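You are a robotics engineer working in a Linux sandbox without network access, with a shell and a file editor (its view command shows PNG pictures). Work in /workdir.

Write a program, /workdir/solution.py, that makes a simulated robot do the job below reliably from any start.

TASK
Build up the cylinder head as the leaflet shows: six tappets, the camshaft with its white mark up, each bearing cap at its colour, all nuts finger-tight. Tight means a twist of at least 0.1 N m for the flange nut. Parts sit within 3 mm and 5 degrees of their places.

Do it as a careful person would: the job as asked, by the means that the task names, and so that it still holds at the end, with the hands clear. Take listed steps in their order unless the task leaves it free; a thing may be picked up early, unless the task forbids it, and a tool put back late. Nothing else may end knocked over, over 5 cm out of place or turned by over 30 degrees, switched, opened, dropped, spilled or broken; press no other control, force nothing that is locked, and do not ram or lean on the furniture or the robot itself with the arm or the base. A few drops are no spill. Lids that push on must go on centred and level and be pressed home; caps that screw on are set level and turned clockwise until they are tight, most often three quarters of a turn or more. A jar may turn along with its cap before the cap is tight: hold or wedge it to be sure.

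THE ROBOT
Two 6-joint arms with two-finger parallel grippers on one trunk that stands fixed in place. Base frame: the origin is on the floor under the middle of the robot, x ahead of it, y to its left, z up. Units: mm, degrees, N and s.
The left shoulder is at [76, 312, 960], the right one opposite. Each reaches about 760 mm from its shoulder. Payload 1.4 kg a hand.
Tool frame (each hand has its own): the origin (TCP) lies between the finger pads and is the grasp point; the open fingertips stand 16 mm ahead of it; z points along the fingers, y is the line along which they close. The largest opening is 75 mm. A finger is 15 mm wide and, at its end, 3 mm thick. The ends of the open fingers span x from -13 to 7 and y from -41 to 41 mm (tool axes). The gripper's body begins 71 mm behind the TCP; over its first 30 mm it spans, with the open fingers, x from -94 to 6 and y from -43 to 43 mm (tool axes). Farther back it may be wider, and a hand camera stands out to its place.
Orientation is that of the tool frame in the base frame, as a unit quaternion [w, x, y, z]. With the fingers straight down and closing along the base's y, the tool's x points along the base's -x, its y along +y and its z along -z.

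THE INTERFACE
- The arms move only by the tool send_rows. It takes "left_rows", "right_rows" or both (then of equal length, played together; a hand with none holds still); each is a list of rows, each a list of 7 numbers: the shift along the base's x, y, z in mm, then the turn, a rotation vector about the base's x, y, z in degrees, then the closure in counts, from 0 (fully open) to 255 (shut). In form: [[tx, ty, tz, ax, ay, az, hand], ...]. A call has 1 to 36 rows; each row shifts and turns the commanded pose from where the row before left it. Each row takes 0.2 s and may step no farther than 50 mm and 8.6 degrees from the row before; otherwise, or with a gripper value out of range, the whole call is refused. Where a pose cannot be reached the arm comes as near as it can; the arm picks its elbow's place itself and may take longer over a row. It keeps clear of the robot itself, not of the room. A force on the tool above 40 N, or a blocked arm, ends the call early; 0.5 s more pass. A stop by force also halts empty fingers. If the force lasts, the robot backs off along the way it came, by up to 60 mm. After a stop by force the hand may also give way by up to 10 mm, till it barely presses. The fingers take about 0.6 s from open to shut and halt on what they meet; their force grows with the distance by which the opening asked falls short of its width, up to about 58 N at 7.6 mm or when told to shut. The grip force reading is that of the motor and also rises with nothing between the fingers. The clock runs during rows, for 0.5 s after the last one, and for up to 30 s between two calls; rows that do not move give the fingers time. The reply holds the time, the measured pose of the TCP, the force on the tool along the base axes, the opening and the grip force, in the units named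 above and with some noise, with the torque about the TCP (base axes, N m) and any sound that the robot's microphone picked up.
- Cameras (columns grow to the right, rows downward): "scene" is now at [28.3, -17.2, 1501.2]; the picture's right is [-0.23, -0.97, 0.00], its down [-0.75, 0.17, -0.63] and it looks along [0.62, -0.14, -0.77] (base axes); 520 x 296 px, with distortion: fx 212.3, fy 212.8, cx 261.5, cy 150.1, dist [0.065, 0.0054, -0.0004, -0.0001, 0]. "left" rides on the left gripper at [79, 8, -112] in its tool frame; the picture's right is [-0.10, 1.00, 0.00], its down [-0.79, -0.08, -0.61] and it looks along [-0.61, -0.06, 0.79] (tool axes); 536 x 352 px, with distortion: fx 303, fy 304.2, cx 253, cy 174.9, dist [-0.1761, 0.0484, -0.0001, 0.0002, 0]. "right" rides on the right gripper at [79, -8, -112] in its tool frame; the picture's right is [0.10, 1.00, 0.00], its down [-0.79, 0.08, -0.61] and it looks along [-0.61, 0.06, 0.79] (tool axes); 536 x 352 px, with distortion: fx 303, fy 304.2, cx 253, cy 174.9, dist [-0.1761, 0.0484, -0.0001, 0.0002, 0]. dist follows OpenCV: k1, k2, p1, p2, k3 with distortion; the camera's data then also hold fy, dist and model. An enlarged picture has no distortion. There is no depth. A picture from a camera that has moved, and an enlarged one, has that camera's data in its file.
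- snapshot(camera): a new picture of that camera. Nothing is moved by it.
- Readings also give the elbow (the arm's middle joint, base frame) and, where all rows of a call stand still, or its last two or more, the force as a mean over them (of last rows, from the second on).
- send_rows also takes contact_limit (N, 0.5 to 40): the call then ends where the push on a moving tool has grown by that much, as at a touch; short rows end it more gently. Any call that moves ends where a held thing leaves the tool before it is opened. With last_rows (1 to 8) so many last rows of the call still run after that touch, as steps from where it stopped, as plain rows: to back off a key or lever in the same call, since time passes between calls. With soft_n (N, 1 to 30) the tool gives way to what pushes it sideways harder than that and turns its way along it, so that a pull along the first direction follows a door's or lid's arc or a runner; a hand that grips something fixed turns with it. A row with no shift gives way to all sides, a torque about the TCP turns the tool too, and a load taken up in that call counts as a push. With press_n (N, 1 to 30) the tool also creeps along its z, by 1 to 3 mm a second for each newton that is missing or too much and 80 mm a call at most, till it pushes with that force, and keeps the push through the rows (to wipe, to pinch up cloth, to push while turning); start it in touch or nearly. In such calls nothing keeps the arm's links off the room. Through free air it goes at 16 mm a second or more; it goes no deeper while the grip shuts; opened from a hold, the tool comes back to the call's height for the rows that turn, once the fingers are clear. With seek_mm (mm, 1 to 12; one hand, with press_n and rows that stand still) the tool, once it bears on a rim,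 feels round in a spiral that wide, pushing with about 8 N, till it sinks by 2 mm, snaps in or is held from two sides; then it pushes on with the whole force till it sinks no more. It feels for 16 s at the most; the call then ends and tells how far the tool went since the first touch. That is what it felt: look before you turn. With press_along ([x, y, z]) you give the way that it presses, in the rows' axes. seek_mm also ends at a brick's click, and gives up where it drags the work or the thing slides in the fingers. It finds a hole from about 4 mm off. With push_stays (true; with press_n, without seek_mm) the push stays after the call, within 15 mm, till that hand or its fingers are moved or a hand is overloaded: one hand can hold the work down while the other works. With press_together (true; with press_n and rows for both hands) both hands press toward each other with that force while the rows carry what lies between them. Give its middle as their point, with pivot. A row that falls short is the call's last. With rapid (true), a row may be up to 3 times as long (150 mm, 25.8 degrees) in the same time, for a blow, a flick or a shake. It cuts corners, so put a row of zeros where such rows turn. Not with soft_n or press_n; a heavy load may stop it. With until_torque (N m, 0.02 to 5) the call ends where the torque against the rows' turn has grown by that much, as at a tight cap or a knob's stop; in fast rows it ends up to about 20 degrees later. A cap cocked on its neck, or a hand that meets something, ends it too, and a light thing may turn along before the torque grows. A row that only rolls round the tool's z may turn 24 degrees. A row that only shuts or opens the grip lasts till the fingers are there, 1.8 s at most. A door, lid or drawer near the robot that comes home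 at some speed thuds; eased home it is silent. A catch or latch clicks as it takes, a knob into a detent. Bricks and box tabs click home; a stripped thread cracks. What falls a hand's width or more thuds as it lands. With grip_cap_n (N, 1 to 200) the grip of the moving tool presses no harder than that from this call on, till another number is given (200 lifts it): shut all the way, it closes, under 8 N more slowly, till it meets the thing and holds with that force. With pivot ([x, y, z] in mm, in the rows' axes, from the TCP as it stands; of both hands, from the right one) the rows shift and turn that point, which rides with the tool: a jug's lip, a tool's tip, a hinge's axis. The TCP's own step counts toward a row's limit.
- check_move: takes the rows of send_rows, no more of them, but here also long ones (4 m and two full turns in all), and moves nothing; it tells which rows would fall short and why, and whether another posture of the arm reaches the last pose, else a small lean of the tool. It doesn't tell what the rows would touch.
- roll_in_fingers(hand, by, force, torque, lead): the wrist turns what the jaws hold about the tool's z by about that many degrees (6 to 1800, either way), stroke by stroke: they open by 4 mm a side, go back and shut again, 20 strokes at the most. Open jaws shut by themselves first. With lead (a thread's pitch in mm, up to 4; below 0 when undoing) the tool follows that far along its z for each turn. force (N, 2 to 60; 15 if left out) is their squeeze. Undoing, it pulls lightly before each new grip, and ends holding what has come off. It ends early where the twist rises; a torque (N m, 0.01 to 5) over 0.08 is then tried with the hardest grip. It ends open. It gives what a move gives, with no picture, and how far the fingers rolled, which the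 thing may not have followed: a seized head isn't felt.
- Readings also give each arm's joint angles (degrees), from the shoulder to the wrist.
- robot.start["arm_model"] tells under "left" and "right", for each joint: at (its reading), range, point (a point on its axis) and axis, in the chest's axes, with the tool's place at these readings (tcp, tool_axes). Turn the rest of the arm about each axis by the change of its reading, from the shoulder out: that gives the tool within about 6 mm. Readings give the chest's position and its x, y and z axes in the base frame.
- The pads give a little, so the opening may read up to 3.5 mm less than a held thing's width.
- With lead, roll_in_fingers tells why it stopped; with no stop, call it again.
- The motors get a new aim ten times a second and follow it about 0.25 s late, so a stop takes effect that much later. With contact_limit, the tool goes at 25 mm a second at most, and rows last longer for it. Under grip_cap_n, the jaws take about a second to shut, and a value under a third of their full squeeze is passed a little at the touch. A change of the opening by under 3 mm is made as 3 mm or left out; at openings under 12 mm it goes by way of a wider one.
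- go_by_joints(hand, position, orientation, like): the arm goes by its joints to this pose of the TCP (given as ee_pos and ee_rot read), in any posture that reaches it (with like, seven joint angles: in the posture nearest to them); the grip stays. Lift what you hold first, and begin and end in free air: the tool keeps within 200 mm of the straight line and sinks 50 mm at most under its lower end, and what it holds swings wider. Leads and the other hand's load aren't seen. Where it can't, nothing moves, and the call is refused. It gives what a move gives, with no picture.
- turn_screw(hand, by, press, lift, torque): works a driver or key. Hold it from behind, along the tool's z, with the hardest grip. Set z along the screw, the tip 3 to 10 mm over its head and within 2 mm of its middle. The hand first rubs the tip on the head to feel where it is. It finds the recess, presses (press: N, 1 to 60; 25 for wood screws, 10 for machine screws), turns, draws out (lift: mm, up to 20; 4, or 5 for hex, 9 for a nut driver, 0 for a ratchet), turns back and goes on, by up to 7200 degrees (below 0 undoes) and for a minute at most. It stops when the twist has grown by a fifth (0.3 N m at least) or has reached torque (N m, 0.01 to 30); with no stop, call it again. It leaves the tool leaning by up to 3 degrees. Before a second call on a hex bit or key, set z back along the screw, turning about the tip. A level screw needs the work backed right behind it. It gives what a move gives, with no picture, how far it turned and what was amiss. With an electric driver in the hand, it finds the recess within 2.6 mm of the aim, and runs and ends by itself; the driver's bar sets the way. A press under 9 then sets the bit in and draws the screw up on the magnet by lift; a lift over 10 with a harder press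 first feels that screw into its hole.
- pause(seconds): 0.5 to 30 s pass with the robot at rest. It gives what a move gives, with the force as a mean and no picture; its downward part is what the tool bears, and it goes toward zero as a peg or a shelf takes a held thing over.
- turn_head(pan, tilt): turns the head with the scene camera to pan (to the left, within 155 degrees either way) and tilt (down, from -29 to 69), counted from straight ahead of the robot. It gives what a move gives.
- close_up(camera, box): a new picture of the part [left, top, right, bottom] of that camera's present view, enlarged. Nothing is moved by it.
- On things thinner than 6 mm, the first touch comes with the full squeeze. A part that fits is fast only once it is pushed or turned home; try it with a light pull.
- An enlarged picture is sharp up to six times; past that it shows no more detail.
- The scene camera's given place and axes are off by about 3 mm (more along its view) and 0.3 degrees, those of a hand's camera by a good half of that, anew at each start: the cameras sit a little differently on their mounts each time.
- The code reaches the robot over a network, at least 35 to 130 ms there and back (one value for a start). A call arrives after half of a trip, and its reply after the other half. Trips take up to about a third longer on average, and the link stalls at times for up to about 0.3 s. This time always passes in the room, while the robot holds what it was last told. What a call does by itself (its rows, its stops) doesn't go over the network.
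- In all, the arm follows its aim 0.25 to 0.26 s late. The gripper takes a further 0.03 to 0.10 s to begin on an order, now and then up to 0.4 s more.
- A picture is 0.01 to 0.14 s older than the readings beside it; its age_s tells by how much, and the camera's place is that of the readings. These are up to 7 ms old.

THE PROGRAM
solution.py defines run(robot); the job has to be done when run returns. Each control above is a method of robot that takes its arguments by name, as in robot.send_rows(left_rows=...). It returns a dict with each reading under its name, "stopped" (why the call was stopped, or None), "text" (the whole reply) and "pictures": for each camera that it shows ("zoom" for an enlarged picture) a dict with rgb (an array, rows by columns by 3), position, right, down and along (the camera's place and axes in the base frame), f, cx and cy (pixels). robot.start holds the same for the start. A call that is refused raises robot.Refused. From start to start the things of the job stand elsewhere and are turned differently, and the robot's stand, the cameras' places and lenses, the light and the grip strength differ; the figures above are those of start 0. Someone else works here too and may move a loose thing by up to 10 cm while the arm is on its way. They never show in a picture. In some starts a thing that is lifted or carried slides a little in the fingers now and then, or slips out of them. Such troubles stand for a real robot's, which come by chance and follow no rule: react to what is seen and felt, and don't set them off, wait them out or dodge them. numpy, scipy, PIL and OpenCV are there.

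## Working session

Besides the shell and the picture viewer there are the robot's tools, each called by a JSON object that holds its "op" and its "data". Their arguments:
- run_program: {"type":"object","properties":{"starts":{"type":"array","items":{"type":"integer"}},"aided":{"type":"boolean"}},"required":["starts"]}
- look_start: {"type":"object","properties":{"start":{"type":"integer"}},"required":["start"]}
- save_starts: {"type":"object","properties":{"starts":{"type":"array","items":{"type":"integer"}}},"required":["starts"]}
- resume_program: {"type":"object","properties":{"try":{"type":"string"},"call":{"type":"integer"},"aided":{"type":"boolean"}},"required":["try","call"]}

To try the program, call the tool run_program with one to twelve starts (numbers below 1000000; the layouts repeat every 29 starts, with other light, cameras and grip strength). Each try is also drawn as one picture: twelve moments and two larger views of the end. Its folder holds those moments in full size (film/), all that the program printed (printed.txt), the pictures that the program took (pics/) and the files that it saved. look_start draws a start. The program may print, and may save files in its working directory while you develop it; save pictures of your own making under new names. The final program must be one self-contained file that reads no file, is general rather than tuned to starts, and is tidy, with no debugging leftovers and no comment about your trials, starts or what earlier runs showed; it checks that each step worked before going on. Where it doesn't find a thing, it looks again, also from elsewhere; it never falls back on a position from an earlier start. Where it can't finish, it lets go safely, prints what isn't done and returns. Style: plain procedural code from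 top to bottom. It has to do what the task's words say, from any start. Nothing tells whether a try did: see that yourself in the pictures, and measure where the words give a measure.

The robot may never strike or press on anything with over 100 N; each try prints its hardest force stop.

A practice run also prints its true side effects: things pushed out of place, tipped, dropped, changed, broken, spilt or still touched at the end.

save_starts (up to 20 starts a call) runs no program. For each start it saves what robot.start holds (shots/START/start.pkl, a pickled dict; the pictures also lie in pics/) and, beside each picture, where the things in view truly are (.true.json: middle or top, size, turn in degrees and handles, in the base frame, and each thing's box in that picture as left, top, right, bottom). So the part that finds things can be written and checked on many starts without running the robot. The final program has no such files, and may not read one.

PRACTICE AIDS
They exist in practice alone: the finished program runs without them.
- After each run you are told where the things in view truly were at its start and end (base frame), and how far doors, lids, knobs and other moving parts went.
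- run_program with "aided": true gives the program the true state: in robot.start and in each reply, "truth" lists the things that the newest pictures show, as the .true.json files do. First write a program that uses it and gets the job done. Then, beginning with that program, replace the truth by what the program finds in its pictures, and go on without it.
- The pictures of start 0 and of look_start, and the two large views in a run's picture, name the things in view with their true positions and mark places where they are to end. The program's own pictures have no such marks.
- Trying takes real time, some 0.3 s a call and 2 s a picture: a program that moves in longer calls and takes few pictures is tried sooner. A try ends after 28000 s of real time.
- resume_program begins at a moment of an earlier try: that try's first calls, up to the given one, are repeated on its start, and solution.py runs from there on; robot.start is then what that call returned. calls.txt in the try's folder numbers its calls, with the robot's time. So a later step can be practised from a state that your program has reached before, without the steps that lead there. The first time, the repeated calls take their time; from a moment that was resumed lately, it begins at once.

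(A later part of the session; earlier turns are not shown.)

View /workdir/tmp/a.png

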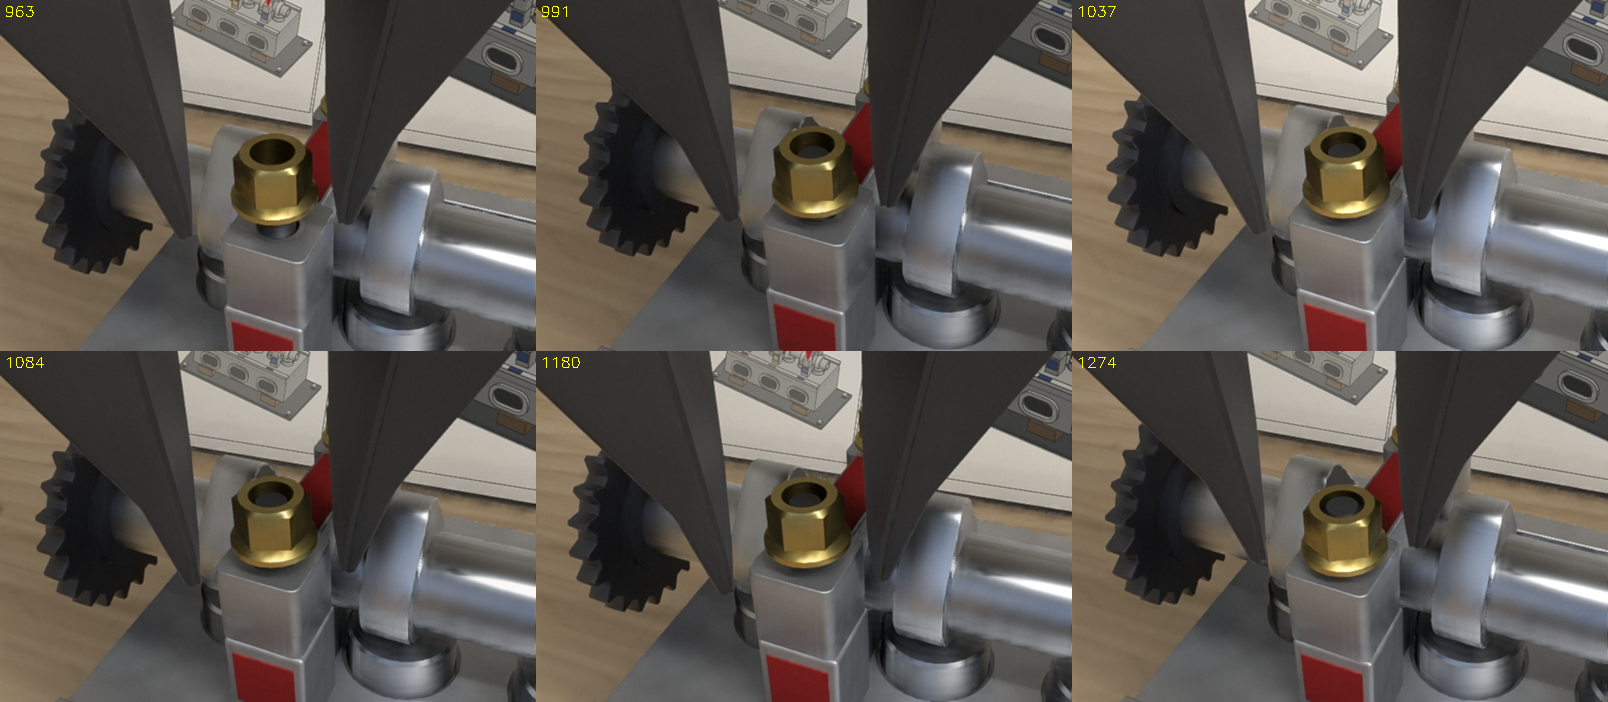

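```bash
cd /workdir && wc -l src/*.py && cat src/2_move.py
```

```text
  202 src/1_kin.py
  202 src/2_move.py
  211 src/3_see.py
  228 src/4_models.py
   86 src/5_survey.py
  242 src/5b_parts.py
  318 src/6_plan.py
  233 src/7_handle.py
   80 src/8_nuts.py
  166 src/9_job.py
 1968 total


# ---------------------------------------------------------------- moving
# Each joint is a spring that sticks until its command leads it by a degree or so. All
# moves are therefore made in joint angles, with that lead added, and only then turned
# into rows. The smallest steps are made by short kicks, or by a shaking that dies away.

STIFFNESS = np.array([1.4, 1.4, 1.4, 0.175, 0.175, 0.175])
LEAD = np.array([0.3, 1.45, 0.6, 0.7, 0.65, 0.5])
KICK = np.array([0.75, 2.2, 1.2, 1.1, 1.2, 0.8])
SHAKEN = np.array([True, False, False, False, True, True])
BACKLASH = np.array([0.15, 0, 0, 0, 0.12, 0.1])
HEAVY = 0.3


def read_pose(reply, hand):
    T = shift(reply[hand + '_ee_pos'])
    T[:3, :3] = Rotation.from_quat(np.roll(reply[hand + '_ee_rot'], -1)).as_matrix()
    return T


def note(reply):
    """Takes in a reply's readings. The tool's pose refines the coarser joint angles."""
    for hand, arm in arms.items():
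        q = np.delete(reply[hand + '_joint angles'], 2)
        weight = np.array([1 / 0.08] * 3 + [1 / 0.06] * 3)
        A = np.vstack([jacobian(hand, q) * weight[:, None], np.eye(6) / 0.03])
        miss = step_between(forward(hand, q), read_pose(reply, hand)) * weight
        q = arm['read'] = q + np.linalg.lstsq(A, np.r_[miss, np.zeros(6)], rcond=None)[0]
        q = np.clip(arm.get('q', q), q - BACKLASH, q + BACKLASH)
        keep = np.ones(30)
        keep[LOCAL] = np.exp(-np.abs(q - arm.get('q', q)).sum() / 12)
        arm['errors'] = arm['errors'] * keep
        arm['doubt'] = arm['doubt'] * np.outer(keep, keep) + np.diag((1 - keep ** 2) * ERROR_SPREAD ** 2)
        arm.update(q=q, gap=reply[hand + '_finger_gap'], force=np.array(reply[hand + '_wrist_force']))
    return reply


def hold(hand, part):
    arms[hand].update(part=part, load=KINDS[part['kind']]['kg'] if part else 0)


def rows_for(hand, start, commands):
    """Rows that take the commanded posture through (joint angles, opening) pairs."""
    rows = []
    for q, gap in commands:
        probe = forward(hand, np.linspace(start, q, 6))
        steps = np.array([step_between(a, b) for a, b in zip(probe, probe[1:])])
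        longest = 5 * max(np.linalg.norm(steps[:, :3], axis=1).max() / 45, np.linalg.norm(steps[:, 3:], axis=1).max() / 8)
        poses = forward(hand, np.linspace(start, q, int(longest) + 2))
        closure = int(round(np.clip(255 * (1 - gap / OPEN), 0, 255)))
        rows += [[*map(float, step_between(a, b)), closure] for a, b in zip(poses, poses[1:])]
        start = q
    return rows


def send(hand, commands, **options):
    """Runs the commands, and makes sure that they ran out and that nothing was lost."""
    arm = arms[hand]
    if not np.isfinite([q for q, _ in commands]).all():
        raise Trouble('the %s arm cannot reach that far' % hand)
    rows = rows_for(hand, arm['aim'], commands)
    arm['aim'], arm['asked'] = commands[-1]
    for first in range(0, len(rows), 36):
        reply = note(world['robot'].send_rows(**{hand + '_rows': rows[first:first + 36]}, **options))
        stop = reply['stopped'] or 'out of reach' * ('out of reach' in reply['text'])
        if stop:
            arm['aim'] = arm['read']
        part = arm['part']
        if part and ('left the tool' in stop or arm['gap'] < 0.6 * KINDS[part['kind']]['width']):
            hold(hand, None)
            raise Trouble('the %s has slipped out' % part['name'])
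        if stop:
            raise Trouble('the %s arm did not get there: %s' % (hand, stop))


def lead_for(hand, q, force, point):
    """The lead with which the joints exert a force (N) at a point of the tool."""
    return np.degrees(jacobian(hand, q, point)[:3].T @ force) / 1000 / STIFFNESS


def resting(hand, q):
    """The command that holds a posture with no joint about to slip."""
    arm = arms[hand]
    return q + arm['lead'].mean(0) + lead_for(hand, q, (0, 0, 9.81 * arm['load']), arm['load_at'])


def follow(hand, path, gap=None, free=True, rest=1, regrip=None, **options):
    """Follows a path of motor angles; in free air it also learns each joint's lead.

    The fingers go to `regrip` before the arm starts, or to `gap` while it moves."""
    arm = arms[hand]
    wanted, path = path, list(np.clip(path, np.minimum(LOW + 1, arm['q']), np.maximum(HIGH - 1, arm['q'])))
    if not (np.abs(np.subtract(wanted, path)) < 4).all():
        raise Trouble('the %s arm cannot reach that far' % hand)
    ways = np.diff([arm['q']] + list(path), axis=0)
    commands = [resting(hand, q) + np.clip(way / 0.05, -1, 1) * (arm['lead'][1] - arm['lead'][0]) / 2 for q, way in zip(path, ways)]
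    gap = next(value for value in (regrip, gap, arm['asked']) if value is not None)
    commands += commands[-1:] * rest
    if arm['load'] > HEAVY:
        commands += [commands[-1], resting(hand, path[-1])]
    send(hand, [(q, gap) for q in [arm['aim']] * (regrip is not None) + commands], **options)
    for j in np.flatnonzero(np.abs(ways[-3:].sum(0)) > 1.5) if free else ():
        arm['lead'][int(ways[-1, j] > 0), j] += np.clip(0.3 * (path[-1][j] - arm['q'][j]), -0.25, 0.25)
    usual = np.array([-LEAD, LEAD])
    arm['lead'] = np.clip(arm['lead'], usual - 0.9 * LEAD, usual + 0.9 * LEAD)


def calm(hand):
    """Waits till an arm has stopped swinging."""
    arm = arms[hand]
    for _ in range(6):
        before = tool_pose(hand)
        send(hand, [(arm['aim'], arm['asked'])])
        if np.linalg.norm((tool_pose(hand) - before)[:3, 3]) < 0.6:
            return


def straight(start, end, stride):
    """Poses along the straight way to `end`, at most `stride` mm apart."""
    step = step_between(start, end)
    n = int(max(np.linalg.norm(step[:3]), 6 * np.linalg.norm(step[3:])) / stride) + 1
    return np.array([shift(start[:3, 3]) @ pose(step * k / n) @ shift(-start[:3, 3]) @ start for k in range(1, n + 1)])


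def line(hand, T, stride=20, **options):
    """Moves the tool along a straight line to the pose T."""
    follow(hand, list(joints_for(hand, straight(tool_pose(hand), T, stride))), **options)


def nudge(hand, change):
    """Turns the joints by small angles, and learns from how far they went."""
    arm = arms[hand]
    goal, way, side = arm['q'] + change, np.sign(change), (change > 0).astype(int)
    shaken = (change != 0) & SHAKEN
    kicked = (change != 0) & ~SHAKEN & (np.abs(change) < 0.7)
    commands = np.tile(resting(hand, goal - change * kicked), (17 if shaken.any() else 5, 1))
    commands[:4] += ~kicked * ~shaken * way * (arm['lead'][1] - arm['lead'][0]) / 2
    commands[0] += kicked * way * (arm['kick'][side, range(6)] + np.abs(change) / 0.42)
    for k, size in enumerate(np.linspace(1.8, 0.8, len(commands) - 1)):
        commands[k] += shaken * KICK * size * np.cos(np.radians(90 * k + np.array((0, 0, 0, 0, 0, 90))))
    send(hand, [(command, arm['asked']) for command in commands])
    arm['q'] = np.where(shaken, arm['read'], arm['q'])
    for j, (short, went) in enumerate(zip(goal - arm['q'], arm['q'] - goal + change)):
        if SHAKEN[j]:
            arm['lead'][:, j] += 0.6 * shaken[j] * np.clip(short, -0.4, 0.4)
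        elif not change[j] or (kicked[j] and way[j] * went < -0.1):
            arm['lead'][:, j] -= 0.8 * np.clip(went, -0.4, 0.4)
        elif kicked[j]:
            arm['kick'][side[j], j] = np.clip(arm['kick'][side[j], j] + 1.4 * way[j] * short, 0.4 * KICK[j], 2 * KICK[j])
        else:
            arm['lead'][:, j] += np.roll((0.6, 0.3), side[j]) * np.clip(short, -0.8, 0.8)


def miss_at(hand, T, point, glide):
    """What a point of the tool lacks to its place in pose T, and how the joints mend that.

    With `glide`, the height apart, it is what would be lacking after the shoulder alone
    had brought the point down."""
    miss = step_between(tool_pose(hand) @ shift(point), T @ shift(point))
    J = np.kron(np.eye(2), world['base'][:3, :3]) @ jacobian(hand, arms[hand]['q'], point)
    slide = np.eye(6) - glide * np.outer(J[:, 1] / J[2, 1] * (1, 1, 0, 1, 1, 1), (0, 0, 1, 0, 0, 0))
    return slide @ miss, slide @ J


def settle(hand, T, slack, point=(0, 0, 0), hover=0, tries=8):
    """Nudges as few joints as will do till the tool is at pose T, or hovers that high over it.

    `slack` is what is allowed along each axis and about each. Returns the miss in slacks.
    The elbow is kept from drifting toward full stretch."""
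    jitter = np.array([0.07, 0.25, 0.5, 0.1, 0.07, 0.12])
    slack, least = np.array(slack, float), np.inf
    elbow = np.nan_to_num(joints_for(hand, shift(0, 0, hover) @ T)[2], nan=LOW[2])
    for attempt in range(tries + 1):
        miss, J = miss_at(hand, T, point, hover > 0)
        miss, J = (miss + (0, 0, hover, 0, 0, 0)) / slack, J / slack[:, None]
        size = np.linalg.norm(miss)
        least = min(least, size)
        if size < 1 or size > least + 3 or attempt == tries:
            return size
        miss, J = np.r_[miss, (elbow - arms[hand]['q'][2]) / 3], np.vstack([J, np.eye(6)[2] / 3])
        options = []
        for used in np.array(list(itertools.product((False, True), repeat=6)))[1:]:
            change = np.zeros(6)
            change[used] = np.linalg.lstsq(J[:, used], miss, rcond=None)[0]
            cost = ((J @ change - miss) ** 2).sum() + ((J * used * (jitter + 0.1 * np.abs(change))) ** 2).sum()
            options.append((cost + min(joint_room(arms[hand]['q'] + change), 0) ** 2, change))
        nudge(hand, min(options, key=lambda option: option[0])[1])


def go_by_joints(hand, q):
    """A move after which the commanded posture is known exactly."""
    T = forward(hand, q)
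    note(world['robot'].go_by_joints(hand=hand, position=T[:3, 3].tolist(), like=np.insert(q, 2, 0).tolist(),
                                     orientation=np.roll(Rotation.from_matrix(T[:3, :3]).as_quat(), 1).tolist()))
    arms[hand]['aim'] = q


def set_fingers(hand, gap, force=None):
    options = {} if force is None else {'grip_cap_n': force}
    send(hand, [(arms[hand]['aim'], gap)], **options)
    return arms[hand]['gap']
```

```bash
cd /workdir && cat src/6_plan.py
```

```text
# ---------------------------------------------------------------- keeping clear

def block(a, b, spacing):
    """Points on the faces of the box with these opposite corners."""
    grid = np.stack(np.meshgrid(*[np.linspace(p, q, int(abs(p - q) / spacing) + 2) for p, q in zip(a, b)], indexing='ij'), -1)
    on_face = np.ones(grid.shape[:3], bool)
    on_face[1:-1, 1:-1, 1:-1] = False
    return grid[on_face]


def finger_points(gap, spacing):
    """Points round the sections of both fingers."""
    rows = []
    for z in np.r_[np.arange(15, -20, -spacing), np.arange(-20, -71, -2 * spacing)]:
        back, front, thick = (np.interp(-z, [-section[0] for section in FINGER], [section[k] for section in FINGER]) for k in (1, 2, 3))
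        ring = np.array([(back, 0, z), (back, thick, z), (front, thick, z), (front, 0, z), (back, 0, z)]) + (0, gap / 2, 0)
        step = spacing * (1 if z > -20 else 2)
        for a, b, apart in zip(ring, ring[1:], (5, step, 5, 2 * step)):
            rows.append(np.linspace(a, b, int(np.linalg.norm(b - a) / apart) + 1, endpoint=False))
    return np.vstack(rows + [row * (1, -1, 1) for row in rows])


BODY = np.vstack([block((-94, -43, -101), (6, 43, -71), 14), block((-84, -40, -205), (-4, 40, -101), 25)])
CAMERA = np.vstack([block((0, -5, -140), (75, 5, -120), 7.6),
                    apply(shift(79, 0, -112) @ spin(1, -37.6), block((-12.5, -12.5, -25), (12.5, 12.5, 0), 6.3))])


def obstacles(without=None):
    """Everything that stands about, as pairs of a pose and a solid."""
    things = [(np.eye(4), HEAD_SOLIDS)] + list(world['fixtures'].values())
    things += [bulk(part) for part in world['parts'] if part is not without and part['state'] != 'held']
    return [(T, solid) for T, solids in things for solid in solids]


def clearance(points, around, thinnest=0):
    """For each set of points, its least distance (up to 30 mm) from the obstacles.

    These count as `thinnest` in radius at least, so that none slips between the points."""
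    points = points.astype(np.float32)
    room = np.full(len(points), 30, np.float32)
    low, high = points.min(0), points.max(0)
    for T, (x, y, a, b, radius, bottom, top) in around:
        centre, radius = apply(T, (x, y, top)).astype(np.float32), max(radius, thinnest - max(a, b))
        extent = np.abs(T[:2, :2]) @ (a, b) + radius + 30
        near = (low[:, 2] < centre[2] + 30) & (low[:, :2] < centre[:2] + extent).all(1) & (high[:, :2] > centre[:2] - extent).all(1)
        if near.any():
            local = points[:, near] - centre
            flat = np.maximum(np.abs(local[..., :2] @ T[:2, :2].astype(np.float32)) - np.float32((a, b)), 0)
            room = np.minimum(room, np.maximum(np.hypot(flat[..., 0], flat[..., 1]) - radius, local[..., 2]).min(1))
    return room


def hand_room(hand, poses, gap, around, spacing):
    """Clearance of the hand at these tool poses. The fingertips may come near the table."""
    bodies = ((apply(poses, BODY), 10), (apply(poses @ spin(2, 5.8 * HANDS[hand]), CAMERA), 0))
    room = np.min([np.minimum(clearance(body, around, thinnest), body[..., 2].min(1) - TABLE) for body, thinnest in bodies], 0) - 3
    fingers = apply(poses[room > 0], finger_points(gap, spacing))
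    if len(fingers):
        room[room > 0] = np.min([room[room > 0], clearance(fingers, around), 8 * (fingers[..., 2].min(1) - TABLE)], 0)
    return room


def rising(hand, q, stride=20):
    """Postures ever higher than q: straight up while the arm is long enough, then by the shoulder."""
    path = [q]
    for _ in range(12):
        up = joints_for(hand, shift(0, 0, stride) @ tool_pose(hand, path[-1]))
        path.append(up if joint_room(up) > 3 and up[2] > LOW[2] + 10 else path[-1] - (0, stride / 8, 0, 0, 0, 0))
    return path


def over(hand, T, height):
    """The posture that high over the tool pose T."""
    q = joints_for(hand, T)
    if joint_room(q) < 1:
        raise Trouble('the %s arm cannot reach that far' % hand)
    return rising(hand, q, height / 4)[4]


def lift(hand, height=32):
    follow(hand, rising(hand, arms[hand]['q'], height / 4)[1:5], free=False)


def travel(hand, goal, gap=None):
    """Goes to a posture by the lowest way that is well clear of everything."""
    arm, around = arms[hand], obstacles()
    up, down = rising(hand, arm['q']), rising(hand, goal)
    best = (-np.inf,)
    for a, b in sorted(itertools.product((0, 1, 2, 4, 6, 9, 12), repeat=2), key=sum):
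        poses = tool_pose(hand, np.linspace(up[a], down[b], int(np.abs(up[a] - down[b]).max() / 2.5) + 2))
        room = hand_room(hand, poses, max(arm['gap'], gap or 0), around, 8).min()
        if arm['part']:
            load = apply(poses @ arm['held'], np.vstack(hulls(arm['part']['kind'])))
            room = min(room, clearance(load, around).min(), load[..., 2].min() - TABLE)
        best = max(best, (room, a, b))
        if room > 20:
            break
    room, a, b = best
    if room < 3:
        raise Trouble('the %s hand has no clear way' % hand)
    if a:
        follow(hand, up[1:a + 1], rest=0)
    follow(hand, down[b::-1], gap)
    calm(hand)


# ---------------------------------------------------------------- choosing grips

def pinch(lowest, tilt, turn=0):
    """Tool pose that puts the fingertips over a point, their lowest corner at this height."""
    t = np.radians(tilt)
    return shift(0, 0, lowest + 5.6 * (np.cos(t) + abs(np.sin(t)))) @ reach(turn, tilt) @ shift(-0.3, 0, -9.4)


TILTS = (-20, -10, 0, 10, 20, 30, 38, 45, 50, 55)
# How deep a part is guided into its place before it is let go, and what it costs to make do with less.
SINKS = {'tappet': ((7, 0), (4, 4), (1, 11)), 'nut': ((2, 0),), 'cap': ((22, 0), (14, 4)), 'camshaft': ((7, 0),)}


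def grips(kind):
    """Ways to hold a part: the tool's pose in its frame, how deep it is guided in, and a cost."""
    steep = {tilt: max(0, tilt - 30) ** 2 / 40 for tilt in TILTS}
    if kind == 'tappet':
        return [(pinch(lowest, tilt), sink, cost + abs(tilt - 10) / 25 + steep[tilt] / 4) for tilt in TILTS
                for lowest, (sink, cost) in zip((13, 16, 18), SINKS[kind])] + [
            (pinch(lowest, tilt) @ shift(0, 0, -2.5), 1, 19) for lowest, tilt in ((17.5, 58), (19, 60))]
    if kind == 'nut':
        return [(pinch(4, tilt), 2, abs(tilt - 10) / 8 + steep[tilt] / 2) for tilt in TILTS]
    if kind == 'cap':
        return [(shift(np.clip((tilt - 21) / 6, -4, 3), 0, 0) @ pinch(9, tilt), sink, cost + abs(tilt - 10) / 12 + steep[tilt])
                for tilt in TILTS for sink, cost in SINKS[kind]]
    return [(shift(0, 40, 0) @ spin(1, roll) @ pinch(-7, tilt, turn), 7, abs(tilt - 20) / 12 + abs(roll) / 12)
            for tilt in range(-10, 45, 10) for roll in range(-50, 51, 10) for turn in (-90, 90)]


def sag(hand, q, kg):
    """How far a load draws the hand down."""
    torques = gravity_torques(hand, q, 1) - gravity_torques(hand, q, 0)
    return kg * np.radians(torques ** 2 / STIFFNESS).sum(-1) / 0.00981


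def pose_costs(hand, poses, gap, around, spacing, rise, kg=0):
    """How awkward tool poses are, by the joints' and the hand's room; inf where they can't be had."""
    cost, q, raised = np.full(poses.shape[:-2], np.inf), joints_for(hand, poses), joints_for(hand, shift(0, 0, rise) @ poses)
    joints = np.minimum(joint_room(q), joint_room(raised) + 3)
    ok = joints > 5
    if ok.any():
        room = hand_room(hand, poses[ok], gap, around, spacing)
        stretch = (45 / (np.minimum(q, raised)[ok, 2] - 14)) ** 4 + (sag(hand, q[ok], kg) / 25) ** 2
        cost[ok] = np.where(room > 0.5, 12 / np.maximum(room, 0.5), np.inf) + 40 / joints[ok] + stretch
    for other, failed in world['failures']:
        cost += 10 * (other == hand) * (np.linalg.norm((poses - failed) * (1, 1, 1, 0.015), axis=(-1, -2)) < 0.5)
    return cost


def attitudes(kind, task):
    """Turns under which a part may be taken, put down or fitted, with their costs."""
    if kind == 'camshaft':
        ways = [(0, 0, 0)]
    elif kind == 'cap':
        ways = [(end + askew, 0, abs(askew) / 4) for end in (0, 180) for askew in ((0, -15, 15, -30, 30) if task == 'take' else (0,))]
    else:
        rolls = (0, -4, 4) if (kind, task) == ('tappet', 'fit') else (0,)
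        ways = [(turn, roll, abs(roll) / 2) for turn in range(0, 360, 10) for roll in rolls]
    turn, roll, cost = np.array(ways, float).T
    return spin(2, turn) @ spin(0, roll), cost


def width_of(kind, grip):
    """How wide a part is between the fingers, and how wide they open to take it."""
    width, pads = KINDS[kind]['width'], apply(grip, PADS)
    play = KINDS[kind]['opening'] - width
    if kind == 'cap':
        width, play = (np.abs(grip[:3, 1]) @ (66, 12, 13.5), play) if abs(pads[0]) < 15 else (18, 16)
    if kind == 'tappet' and abs(pads[2] - 12) > 13.5:
        play = 11
    return width, min(OPEN, width + play)


def grip_costs(hand, part, T, task, ways):
    """For each way to hold a part at pose T, its least cost and the part's turn for that."""
    kg, (turns, extra) = KINDS[part['kind']]['kg'], attitudes(part['kind'], task)
    turned = shift(T[:3, 3]) @ turns @ shift(-T[:3, 3]) @ T
    poses = np.array([shift(0, 0, -sink * (task == 'fit')) @ turned @ grip for grip, sink, _ in ways])
    width, opening = width_of(part['kind'], ways[0][0])
    if task == 'fit':
        cost = pose_costs(hand, poses, width, obstacles(part), 2, ways[0][1] + 12, kg) + extra + [[way[2]] for way in ways]
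    else:
        cost = pose_costs(hand, poses, opening, obstacles(part), 6, 25, kg) + extra
    return cost.min(1), inv(T) @ turned[cost.argmin(1)]


def free_spots(part):
    """Poses at which a part could wait on the table, the handiest first."""
    if part['kind'] == 'camshaft':
        return []
    grid = apply(world['base'], [(x, y, 0) for x in range(270, 560, 45) for y in range(-330, 331, 55)])
    grid[:, 2] = TABLE
    ring = arc((0, 0, 0), 35 if part['kind'] == 'cap' else 15, 8)[:, :3]
    around = obstacles(part)
    spots = [spot for spot in grid if spot[0] > FRONT_EDGE + 55 and clearance((spot + ring)[None], around)[0] > 25]
    spots.sort(key=lambda spot: np.linalg.norm(apply(inv(world['base']), spot)[:2] * (1, 0.6) - (370, 0)))
    return [shift(spot) @ spin(2, turn) for spot in spots[:14] for turn in ((0, 45, 90, 135) if part['kind'] == 'cap' else (0,))]


def cheapest(plans):
    """A plan is a cost, a part, a hand, the part's turn in the grip, the grip, and spots on
    the table where the part is to be put down for another grip, if there is need of that."""
    return min(plans, key=lambda plan: plan[0], default=(np.inf,))


def route(parts, mouth):
    """The easiest plan to bring one of the standing parts to the pose `mouth`."""
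    ways = grips(parts[0]['kind'])
    fitting = {hand: 2 * grip_costs(hand, parts[0], mouth, 'fit', ways)[0] for hand in HANDS}
    taking = [(part, hand, *grip_costs(hand, part, part['pose'], 'take', ways)) for part in parts for hand in HANDS]
    taking = [(part, hand, costs + 6 * misses_at(part['kind'], part['pose']), turns) for part, hand, costs, turns in taking]
    plans = [((costs + fitting[hand])[k], part, hand, turns[k], ways[k][0], [])
             for part, hand, costs, turns in taking for k in [(costs + fitting[hand]).argmin()]]
    least, spots = min(costs.min() for costs in fitting.values()), free_spots(parts[0])
    for spot in spots if cheapest(plans)[0] > least + 12 else ():
        there = {hand: grip_costs(hand, parts[0], spot, 'put', ways)[0] for hand in HANDS}
        onward = 4 + min((there[hand] + fitting[hand]).min() for hand in HANDS)
        plans += [((costs + there[hand])[k] + onward + 8 * part.get('moves', 0), part, hand, turns[k], ways[k][0], [spot] + spots)
                  for part, hand, costs, turns in taking for k in [(costs + there[hand]).argmin()]]
    if spots and cheapest(plans)[0] > least + 30:
        cost, part, *rest = rescue(parts)
        plans.append((cost + least + 22 + 8 * part.get('moves', 0), part, *rest))
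    return cheapest(plans)


# A fallen part is set upright by taking it with the hand tilted one way and letting it go with the hand tilted the other.
TIPS = np.arange(-40, 56, 5)


def still_to_do(kind, T):
    """The cost of what is left to do to a part that is let go in pose T."""
    return np.interp(lean(T), (0, 35, 60, 90, 120, 180), (0, 10, 45, 40, 55, 80)) + 60 * np.abs(T[..., 2, 0]) * (kind == 'cap')


def holds_on(kind, T):
    """Where a part at pose T may be pinched: the point, the hand's azimuth, and by how much the part turns as the fingers shut."""
    at = apply(T, (0, 0, 3)) if kind == 'nut' else middle(kind, T)
    if kind in ROUND:
        on_end = not 30 < lean(T) < 150
        return [(at, bearing(T[:2, 0 if on_end else 2]) + turn, 0) for turn in range(0, 360, 5 if on_end else 90)]
    holds = [(at, heading(T) + turn, 0) for turn in range(0, 360, 90)]
    if lean(T) < 12:
        holds += [(at, heading(T) + turn + askew, askew) for turn in (90, 270) for askew in (-15, 15)]
        holds += [(apply(T, (x, 0, 9)), heading(T) + turn + askew, askew)
                  for x, turn in ((-28, 0), (28, 180)) for askew in range(-36, 37, 12)]
    return holds


def any_grip(hand, part, T):
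    """The grip from which a part, lying at pose T, is best set upright: its cost, the part's turn in it, and the grip."""
    kind, around, floor = part['kind'], obstacles(part), floor_of(part['kind'], T)
    tips, options = np.radians(TIPS), []
    camera_clear = np.minimum(TABLE + 2.8 * (TIPS - 52), apply(T, hull(kind))[:, 2].max() - 6)
    for least in (1.5, 20) if kind == 'tappet' and not 30 < lean(T) < 150 else (1.5,):
        for at, azimuth, askew in holds_on(kind, T):
            lowest = np.maximum(np.maximum(floor + least, camera_clear), at[2] - 5.6 * (np.cos(tips) + np.abs(np.sin(tips))))
            poses = shift(*at[:2], 0) @ spin(2, azimuth) @ np.array([pinch(low, tilt) for low, tilt in zip(lowest, TIPS)])
            turned = shift(at) @ spin(2, askew) @ shift(-at) @ T
            ways = inv(turned) @ poses
            costs = pose_costs(hand, poses, width_of(kind, ways[0])[1], around, 4, 25) + least + abs(askew) / 4
            costs += still_to_do(kind, reach(0, TIPS[1:-2, None]) @ inv(ways)).min(0) + 30 * np.abs(ways[:, 2, 1]) * (kind == 'tappet')
            options.append((costs.min(), inv(T) @ turned, ways[costs.argmin()]))
        if np.isfinite(cheapest(options)[0]):
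            break
    return cheapest(options)


def rescue(parts):
    """The easiest plan to take one of the parts in any way, and leave it on a free spot as nearly upright as can be."""
    return cheapest([(cost, part, hand, turn, grip, free_spots(part)) for part in parts for hand in HANDS
                     for cost, turn, grip in [any_grip(hand, part, part['pose'])]])


def laid(kind, held, tilt):
    """The pose of a held part when the hand, at this tilt, lowers it onto a level face at the origin."""
    T = reach(0, tilt) @ held
    lowest = min(floor_of(kind, T), -pinch(1, tilt)[2, 3])
    return shift(*-middle(kind, T)[:2], -lowest) @ T


def landing(hand, spots):
    """The best pose in which to let the held part go, on the first spot if that is handy; else where it was taken."""
    part, held = arms[hand]['part'], arms[hand]['held']
    kind, options = part['kind'], []
    lies = np.array([np.eye(4)] + [laid(kind, held, tilt) for tilt in TIPS] * bool(spots))
    for rank, spot in enumerate(spots):
        poses = spot @ attitudes(kind, 'put')[0][:, None] @ lies
        costs = pose_costs(hand, shift(0, 0, 2) @ poses @ inv(held), width_of(kind, inv(held))[1], obstacles(), 6, 25)
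        costs += still_to_do(kind, lies) + 2 * (lean(lies) > 0) + 6 * (rank > 0)
        options += [(row.min(), T[row.argmin()]) for row, T in zip(costs, poses) if np.isfinite(row.min())]
        if any(cost < 12 for cost, _ in options):
            break
    options.sort(key=lambda option: option[0])
    if options and lean(options[0][1]) > 40:
        options = [(cost + min(min(any_grip(other, part, T)[0] for other in HANDS), 200), T) for cost, T in options[:150:3]]
    return min(options, key=lambda option: option[0], default=(0, part['pose']))[1]


def vantage(spot):
    """The hand and posture from which a camera best looks past the head at a spot on the table."""
    ways = np.array([shift(*spot, TABLE) @ reach(azimuth, tilt) @ shift(-np.array(ahead)) for azimuth in range(-90, 91, 15)
                     for tilt in range(-20, 41, 10) for ahead in ((-40, 0, 190), (-15, 0, 140), (-90, 0, 190))])
    options = []
    for hand in HANDS:
        eyes = (ways @ arms[hand]['mount'])[:, :3, 3]
        hidden = [behind_head((*spot, TABLE - 25), eye) for eye in eyes]
        costs = 3 * pose_costs(hand, ways, OPEN, obstacles(), 8, 20) + np.linalg.norm(eyes[:, :2] - spot, axis=1) / 30 + 50 * np.array(hidden)
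        options.append((costs.min(), hand, joints_for(hand, ways[costs.argmin()])))
    cost, hand, q = min(options, key=lambda option: option[0])
    return (hand, q) if cost < 50 else (None, None)
```

```bash
cd /workdir && cat src/8_nuts.py src/9_job.py
```

```text
# ---------------------------------------------------------------- turning the nuts
# The fingers hold the nut while the whole hand swings round the stud, stroke by stroke.

PITCH, NUT_OPENING, TWIST = 1.25, 28, 0.2


def stroke_for(part):
    """The hand, its grip and the first and last azimuth of the longest stroke round a nut."""
    x, y = part['place']
    around = [(T, solid) for T, solid in obstacles(part) if solid[:2] != (x, y) or solid[6] != STUD_TOP]
    azimuths, options = np.arange(170, -171, -5.0), []
    for hand, tilt in itertools.product(HANDS, TILTS):
        poses = shift(x, y, KINDS['nut']['seat']) @ spin(2, azimuths) @ pinch(4, tilt)
        ok = np.minimum(joint_room(joints_for(hand, poses)), joint_room(joints_for(hand, shift(0, 0, 14) @ poses))) > 6
        for lift in (0, 7):
            if ok.any():
                ok[ok] = hand_room(hand, shift(0, 0, lift) @ poses[ok], NUT_OPENING, around, 3) > 2
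        for clear, run in itertools.groupby(zip(azimuths, ok), key=lambda pair: pair[1]):
            run = [azimuth for azimuth, _ in run]
            spare = run[0] - run[-1]
            span = min(spare // 60 * 60, 120) or spare
            if clear and span >= 35:
                first = (run[0] + run[-1] + span) / 2
                options.append((span + min(spare - span, 30) / 2 - 0.7 * abs(tilt - 10), hand, pinch(4, tilt), first, first - span))
    if not options:
        raise Trouble('no hand can turn the %s' % part['name'])
    return max(options, key=lambda option: option[0])[1:]


def nut_height(hand, part, heights):
    """Measures the height of a nut on its stud, near one of the heights; the first if it does not show."""
    view = take(hand, (*part['place'], np.mean(heights) + 5), 100)
    masked = dict(view, barred=view['barred'].copy())
    bar(masked, shift(*part['place'], 0), [(0, 0, 0, 0, 7, min(heights), max(heights) + 10)])
    sight_head(hand, [masked])
    fits = [fit([dict(view, pose=camera_pose(hand))], nut_model, shift(*part['place'], height) @ turn,
                spread(0.5, 0.5, 3, 2, 2, 20), blurs=(8, 5, 3, 1.7, 1)) for height in heights for turn in turns_of('nut')]
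    T, _, support = max(fits, key=lambda result: result[2])
    return T[2, 3] if support > 0.3 else heights[0]


def tighten(part):
    """Runs a nut down its stud until it stands on the cap and has twice resisted the fingers."""
    hand, grip, first, last = stroke_for(part)
    seat, height, offset = KINDS['nut']['seat'], part['pose'][2, 3], np.zeros(3)

    def at(azimuth):
        return shift(*part['place'], max(height - 2, seat + 0.4)) @ spin(2, azimuth) @ grip

    def swing(start, end, stride, aside=(0, 0, 0), **options):
        azimuths = np.linspace(start, end, int(np.ceil(abs(end - start) / stride)) + 1)[1:]
        follow(hand, list(joints_for(hand, shift(aside) @ at(azimuths))), **options)

    travel(hand, over(hand, at(first), 26), NUT_OPENING)
    find_head_again(hand)
    height = nut_height(hand, part, [height])
    line(hand, at(first), 5)
    resisted, unseen = 0, np.inf
    for _ in range(int(4500 / (first - last))):
        if unseen >= 350 or height < seat + 1:
            height, unseen = nut_height(hand, part, [height]), 0
        if resisted >= 2 and height < seat + 1:
            return lift(hand)
        settle(hand, at(first), (4, 4, 2.5, 6, 6, 12), PADS, tries=2)
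        gently = height - PITCH * (first - last) / 360 < seat + 0.5
        try:
            swing(first, last, 4 if gently else 7, free=False, regrip=0, grip_cap_n=40, **({'until_torque': TWIST} if gently else {}))
            resisted = 0
        except Trouble as stop:
            if 'torque' not in str(stop) and 'left the tool' not in str(stop):
                raise
            resisted += 'torque' in str(stop)
        reached = np.clip(heading(tool_pose(hand) @ inv(grip)), last, first - 1)
        height, unseen = max(seat, height - PITCH * (first - reached) / 360), unseen + first - last
        swing(reached, first, 7, offset, regrip=NUT_OPENING)
        if not resisted:
            offset = np.clip(offset + 0.7 * miss_at(hand, at(first), PADS, False)[0][:3], -6, 6)
    raise Trouble('the %s does not become tight' % part['name'])


# ---------------------------------------------------------------- the job

STEPS = ([('tappet', (0, y)) for y in BORES] + [('camshaft', (0, 0))] + [(colour + ' cap', (0, y)) for colour, y in BEARINGS.items()]
         + [('nut', (x, BEARINGS[colour])) for colour in ('yellow', 'red', 'blue') for x in (STUD_X, -STUD_X)])
HIDING_PLACES = [(105, 70), (105, -70)] + [(x, y) for y in (220, -220, 0, 420, -420) for x in (-170, 0, 170) if y or x < 0]


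def park(*hands):
    for hand in hands:
        if np.abs(arms[hand]['q'] - parked(hand)).max() > 8:
            travel(hand, parked(hand))
            go_by_joints(hand, parked(hand))


def clear_for(hand):
    park(*set(HANDS) - {hand})


def get_bearings(hand):
    """Learns an arm's errors from two looks at the head, with the arm well short of its full length."""
    s, seen = HANDS[hand], 0
    for place, azimuth in (((-70, 70 * s, 110), -25), ((-40, 60 * s, 90), -60), ((-90, 30 * s, 110), -40), ((-60, 90 * s, 130), -50)):
        ways = [shift(place) @ spin(2, azimuth * s) @ shift(-back, 0, 0) @ reach(0, 25) for back in range(0, 240, 10)]
        ways = joints_for(hand, np.array(ways))
        follow(hand, [ways[np.minimum(joint_room(ways), 22).argmax()]], 30)
        calm(hand)
        seen += sight_head(hand, [take(hand)], 18 if seen else 45) > 0.4
        if seen == 2:
            return park(hand)
    raise Trouble('the %s hand does not see the head' % hand)


def get_ready():
    for hand in HANDS:
        go_by_joints(hand, parked(hand))
    find_head()
    survey()
    for hand in HANDS:
        find_fingers(hand)
        get_bearings(hand)


def loose(name):
    return [part for part in world['parts'] if part['name'] == name and part['state'] == 'loose']


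def search(name):
    """Looks for a missing part with the hands' cameras: behind the head, and everywhere if there is no other like it."""
    known = loose(name)
    for spot in HIDING_PLACES[:2 if known else None]:
        hand, q = vantage(spot)
        if hand:
            clear_for(hand)
            travel(hand, q, OPEN)
            view = take(hand)
            sight_head(hand, [view])
            guesses = [(score, middle(kind_of(hinted), tries[0]), view, None) for score, hinted, tries, _ in recognise([view])
                       if hinted != 'camshaft' and (hinted == 'nut') == (name == 'nut')]
            if not loose(name) and name != 'camshaft':
                find_fallen(name, guesses)
            if len(loose(name)) > len(known):
                return loose(name)[len(known):]
    return known


def bring(parts, place):
    """Brings one of the parts to a place on the head, by way of the table where it needs another grip."""
    mouth = shift(*place, KINDS[parts[0]['kind']]['mouth'])
    for _ in range(12):
        upright = [part for part in parts if stands(part)]
        cost, *plan = rescue([part for part in parts if not stands(part) and part['kind'] != 'camshaft'])
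        if upright and cost == np.inf:
            cost, *plan = route(upright, mouth)
        if cost == np.inf:
            break
        part, hand, turn, grip, spots = plan
        clear_for(hand)
        if not pick(hand, part, turn, grip):
            continue
        if spots:
            put_down(hand, spots)
            continue
        insert(hand, mouth)
        world['parts'] = [other for other in world['parts'] if other is not part]
        return
    raise Trouble('no hand can bring the %s to its place' % parts[0]['name'])


def is_seated(part, within):
    """Whether a part is seen to lie within that distance of its place, and the camshaft with its mark up."""
    off = step_between(shift(*part['place'], KINDS[part['kind']]['seat']), part['pose'])
    return np.linalg.norm(off[:3]) < within and (part['kind'] != 'camshaft' or np.linalg.norm(off[3:]) < 3.5)


def make_safe():
    """Puts down whatever is held, and takes both hands clear."""
    for hand, arm in arms.items():
        for _ in range(3):
            try:
                if arm['part']:
                    lift(hand)
                    put_down(hand, free_spots(arm['part']))
                elif np.abs(arm['q'] - parked(hand)).max() > 8:
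                    set_fingers(hand, min(OPEN, arm['gap'] + 14))
                    lift(hand, 48)
                park(hand)
                break
            except (Trouble, world['robot'].Refused) as trouble:
                print('While clearing away:', trouble)


def install(name, place):
    """Keeps at one part until the scene camera shows it in its place."""
    before, tight, fruitless, presses = view_of_head(), name != 'nut', 0, 0
    for attempt in range(16):
        try:
            park(*HANDS)
            part = newly_at(name, place, before, view_of_head()) if attempt else None
            if attempt and not part:
                survey()
            world['parts'] = [other for other in world['parts'] if other.get('place') != place or other['state'] == 'fitted'] + [part] * bool(part)
            if not part:
                parts = search(name) if name in missing() and (attempt % 4 < 2 or not loose(name)) else loose(name)
                if not parts:
                    fruitless += 1
                    world['failures'].clear()
                    raise Trouble('no %s is to be found' % name)
                bring(parts, place)
            elif tight and is_seated(part, 2.5 + presses / 2):
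                part.update(state='fitted', pose=shift(*place, KINDS[part['kind']]['seat']))
                return
            elif name == 'nut':
                tighten(part)
                tight = True
            elif name != 'camshaft' and part['pose'][2, 3] < KINDS[part['kind']]['mouth'] - 2 and presses < 4:
                presses += 1
                press_home(part, 3 + 3 * presses)
            else:
                bring([part], place)
        except (Trouble, world['robot'].Refused) as trouble:
            print('At the %s: %s' % (name, trouble))
            make_safe()
            if any(arm['part'] for arm in arms.values()) or fruitless > 2:
                break
    raise Trouble('the %s could not be fitted' % name)


def run(robot):
    wake(robot)
    done = 0
    try:
        get_ready()
        for name, place in STEPS:
            if done and kind_of(name) != kind_of(STEPS[done - 1][0]):
                survey()
            install(name, place)
            done += 1
    except (Trouble, robot.Refused) as trouble:
        print('Giving up:', trouble)
        make_safe()
    for name, place in STEPS[done:]:
        print('Not done: the %s at %s on the head' % (name, place))
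    if done == len(STEPS):
        print('The head is built up and all nuts are tight.')
```

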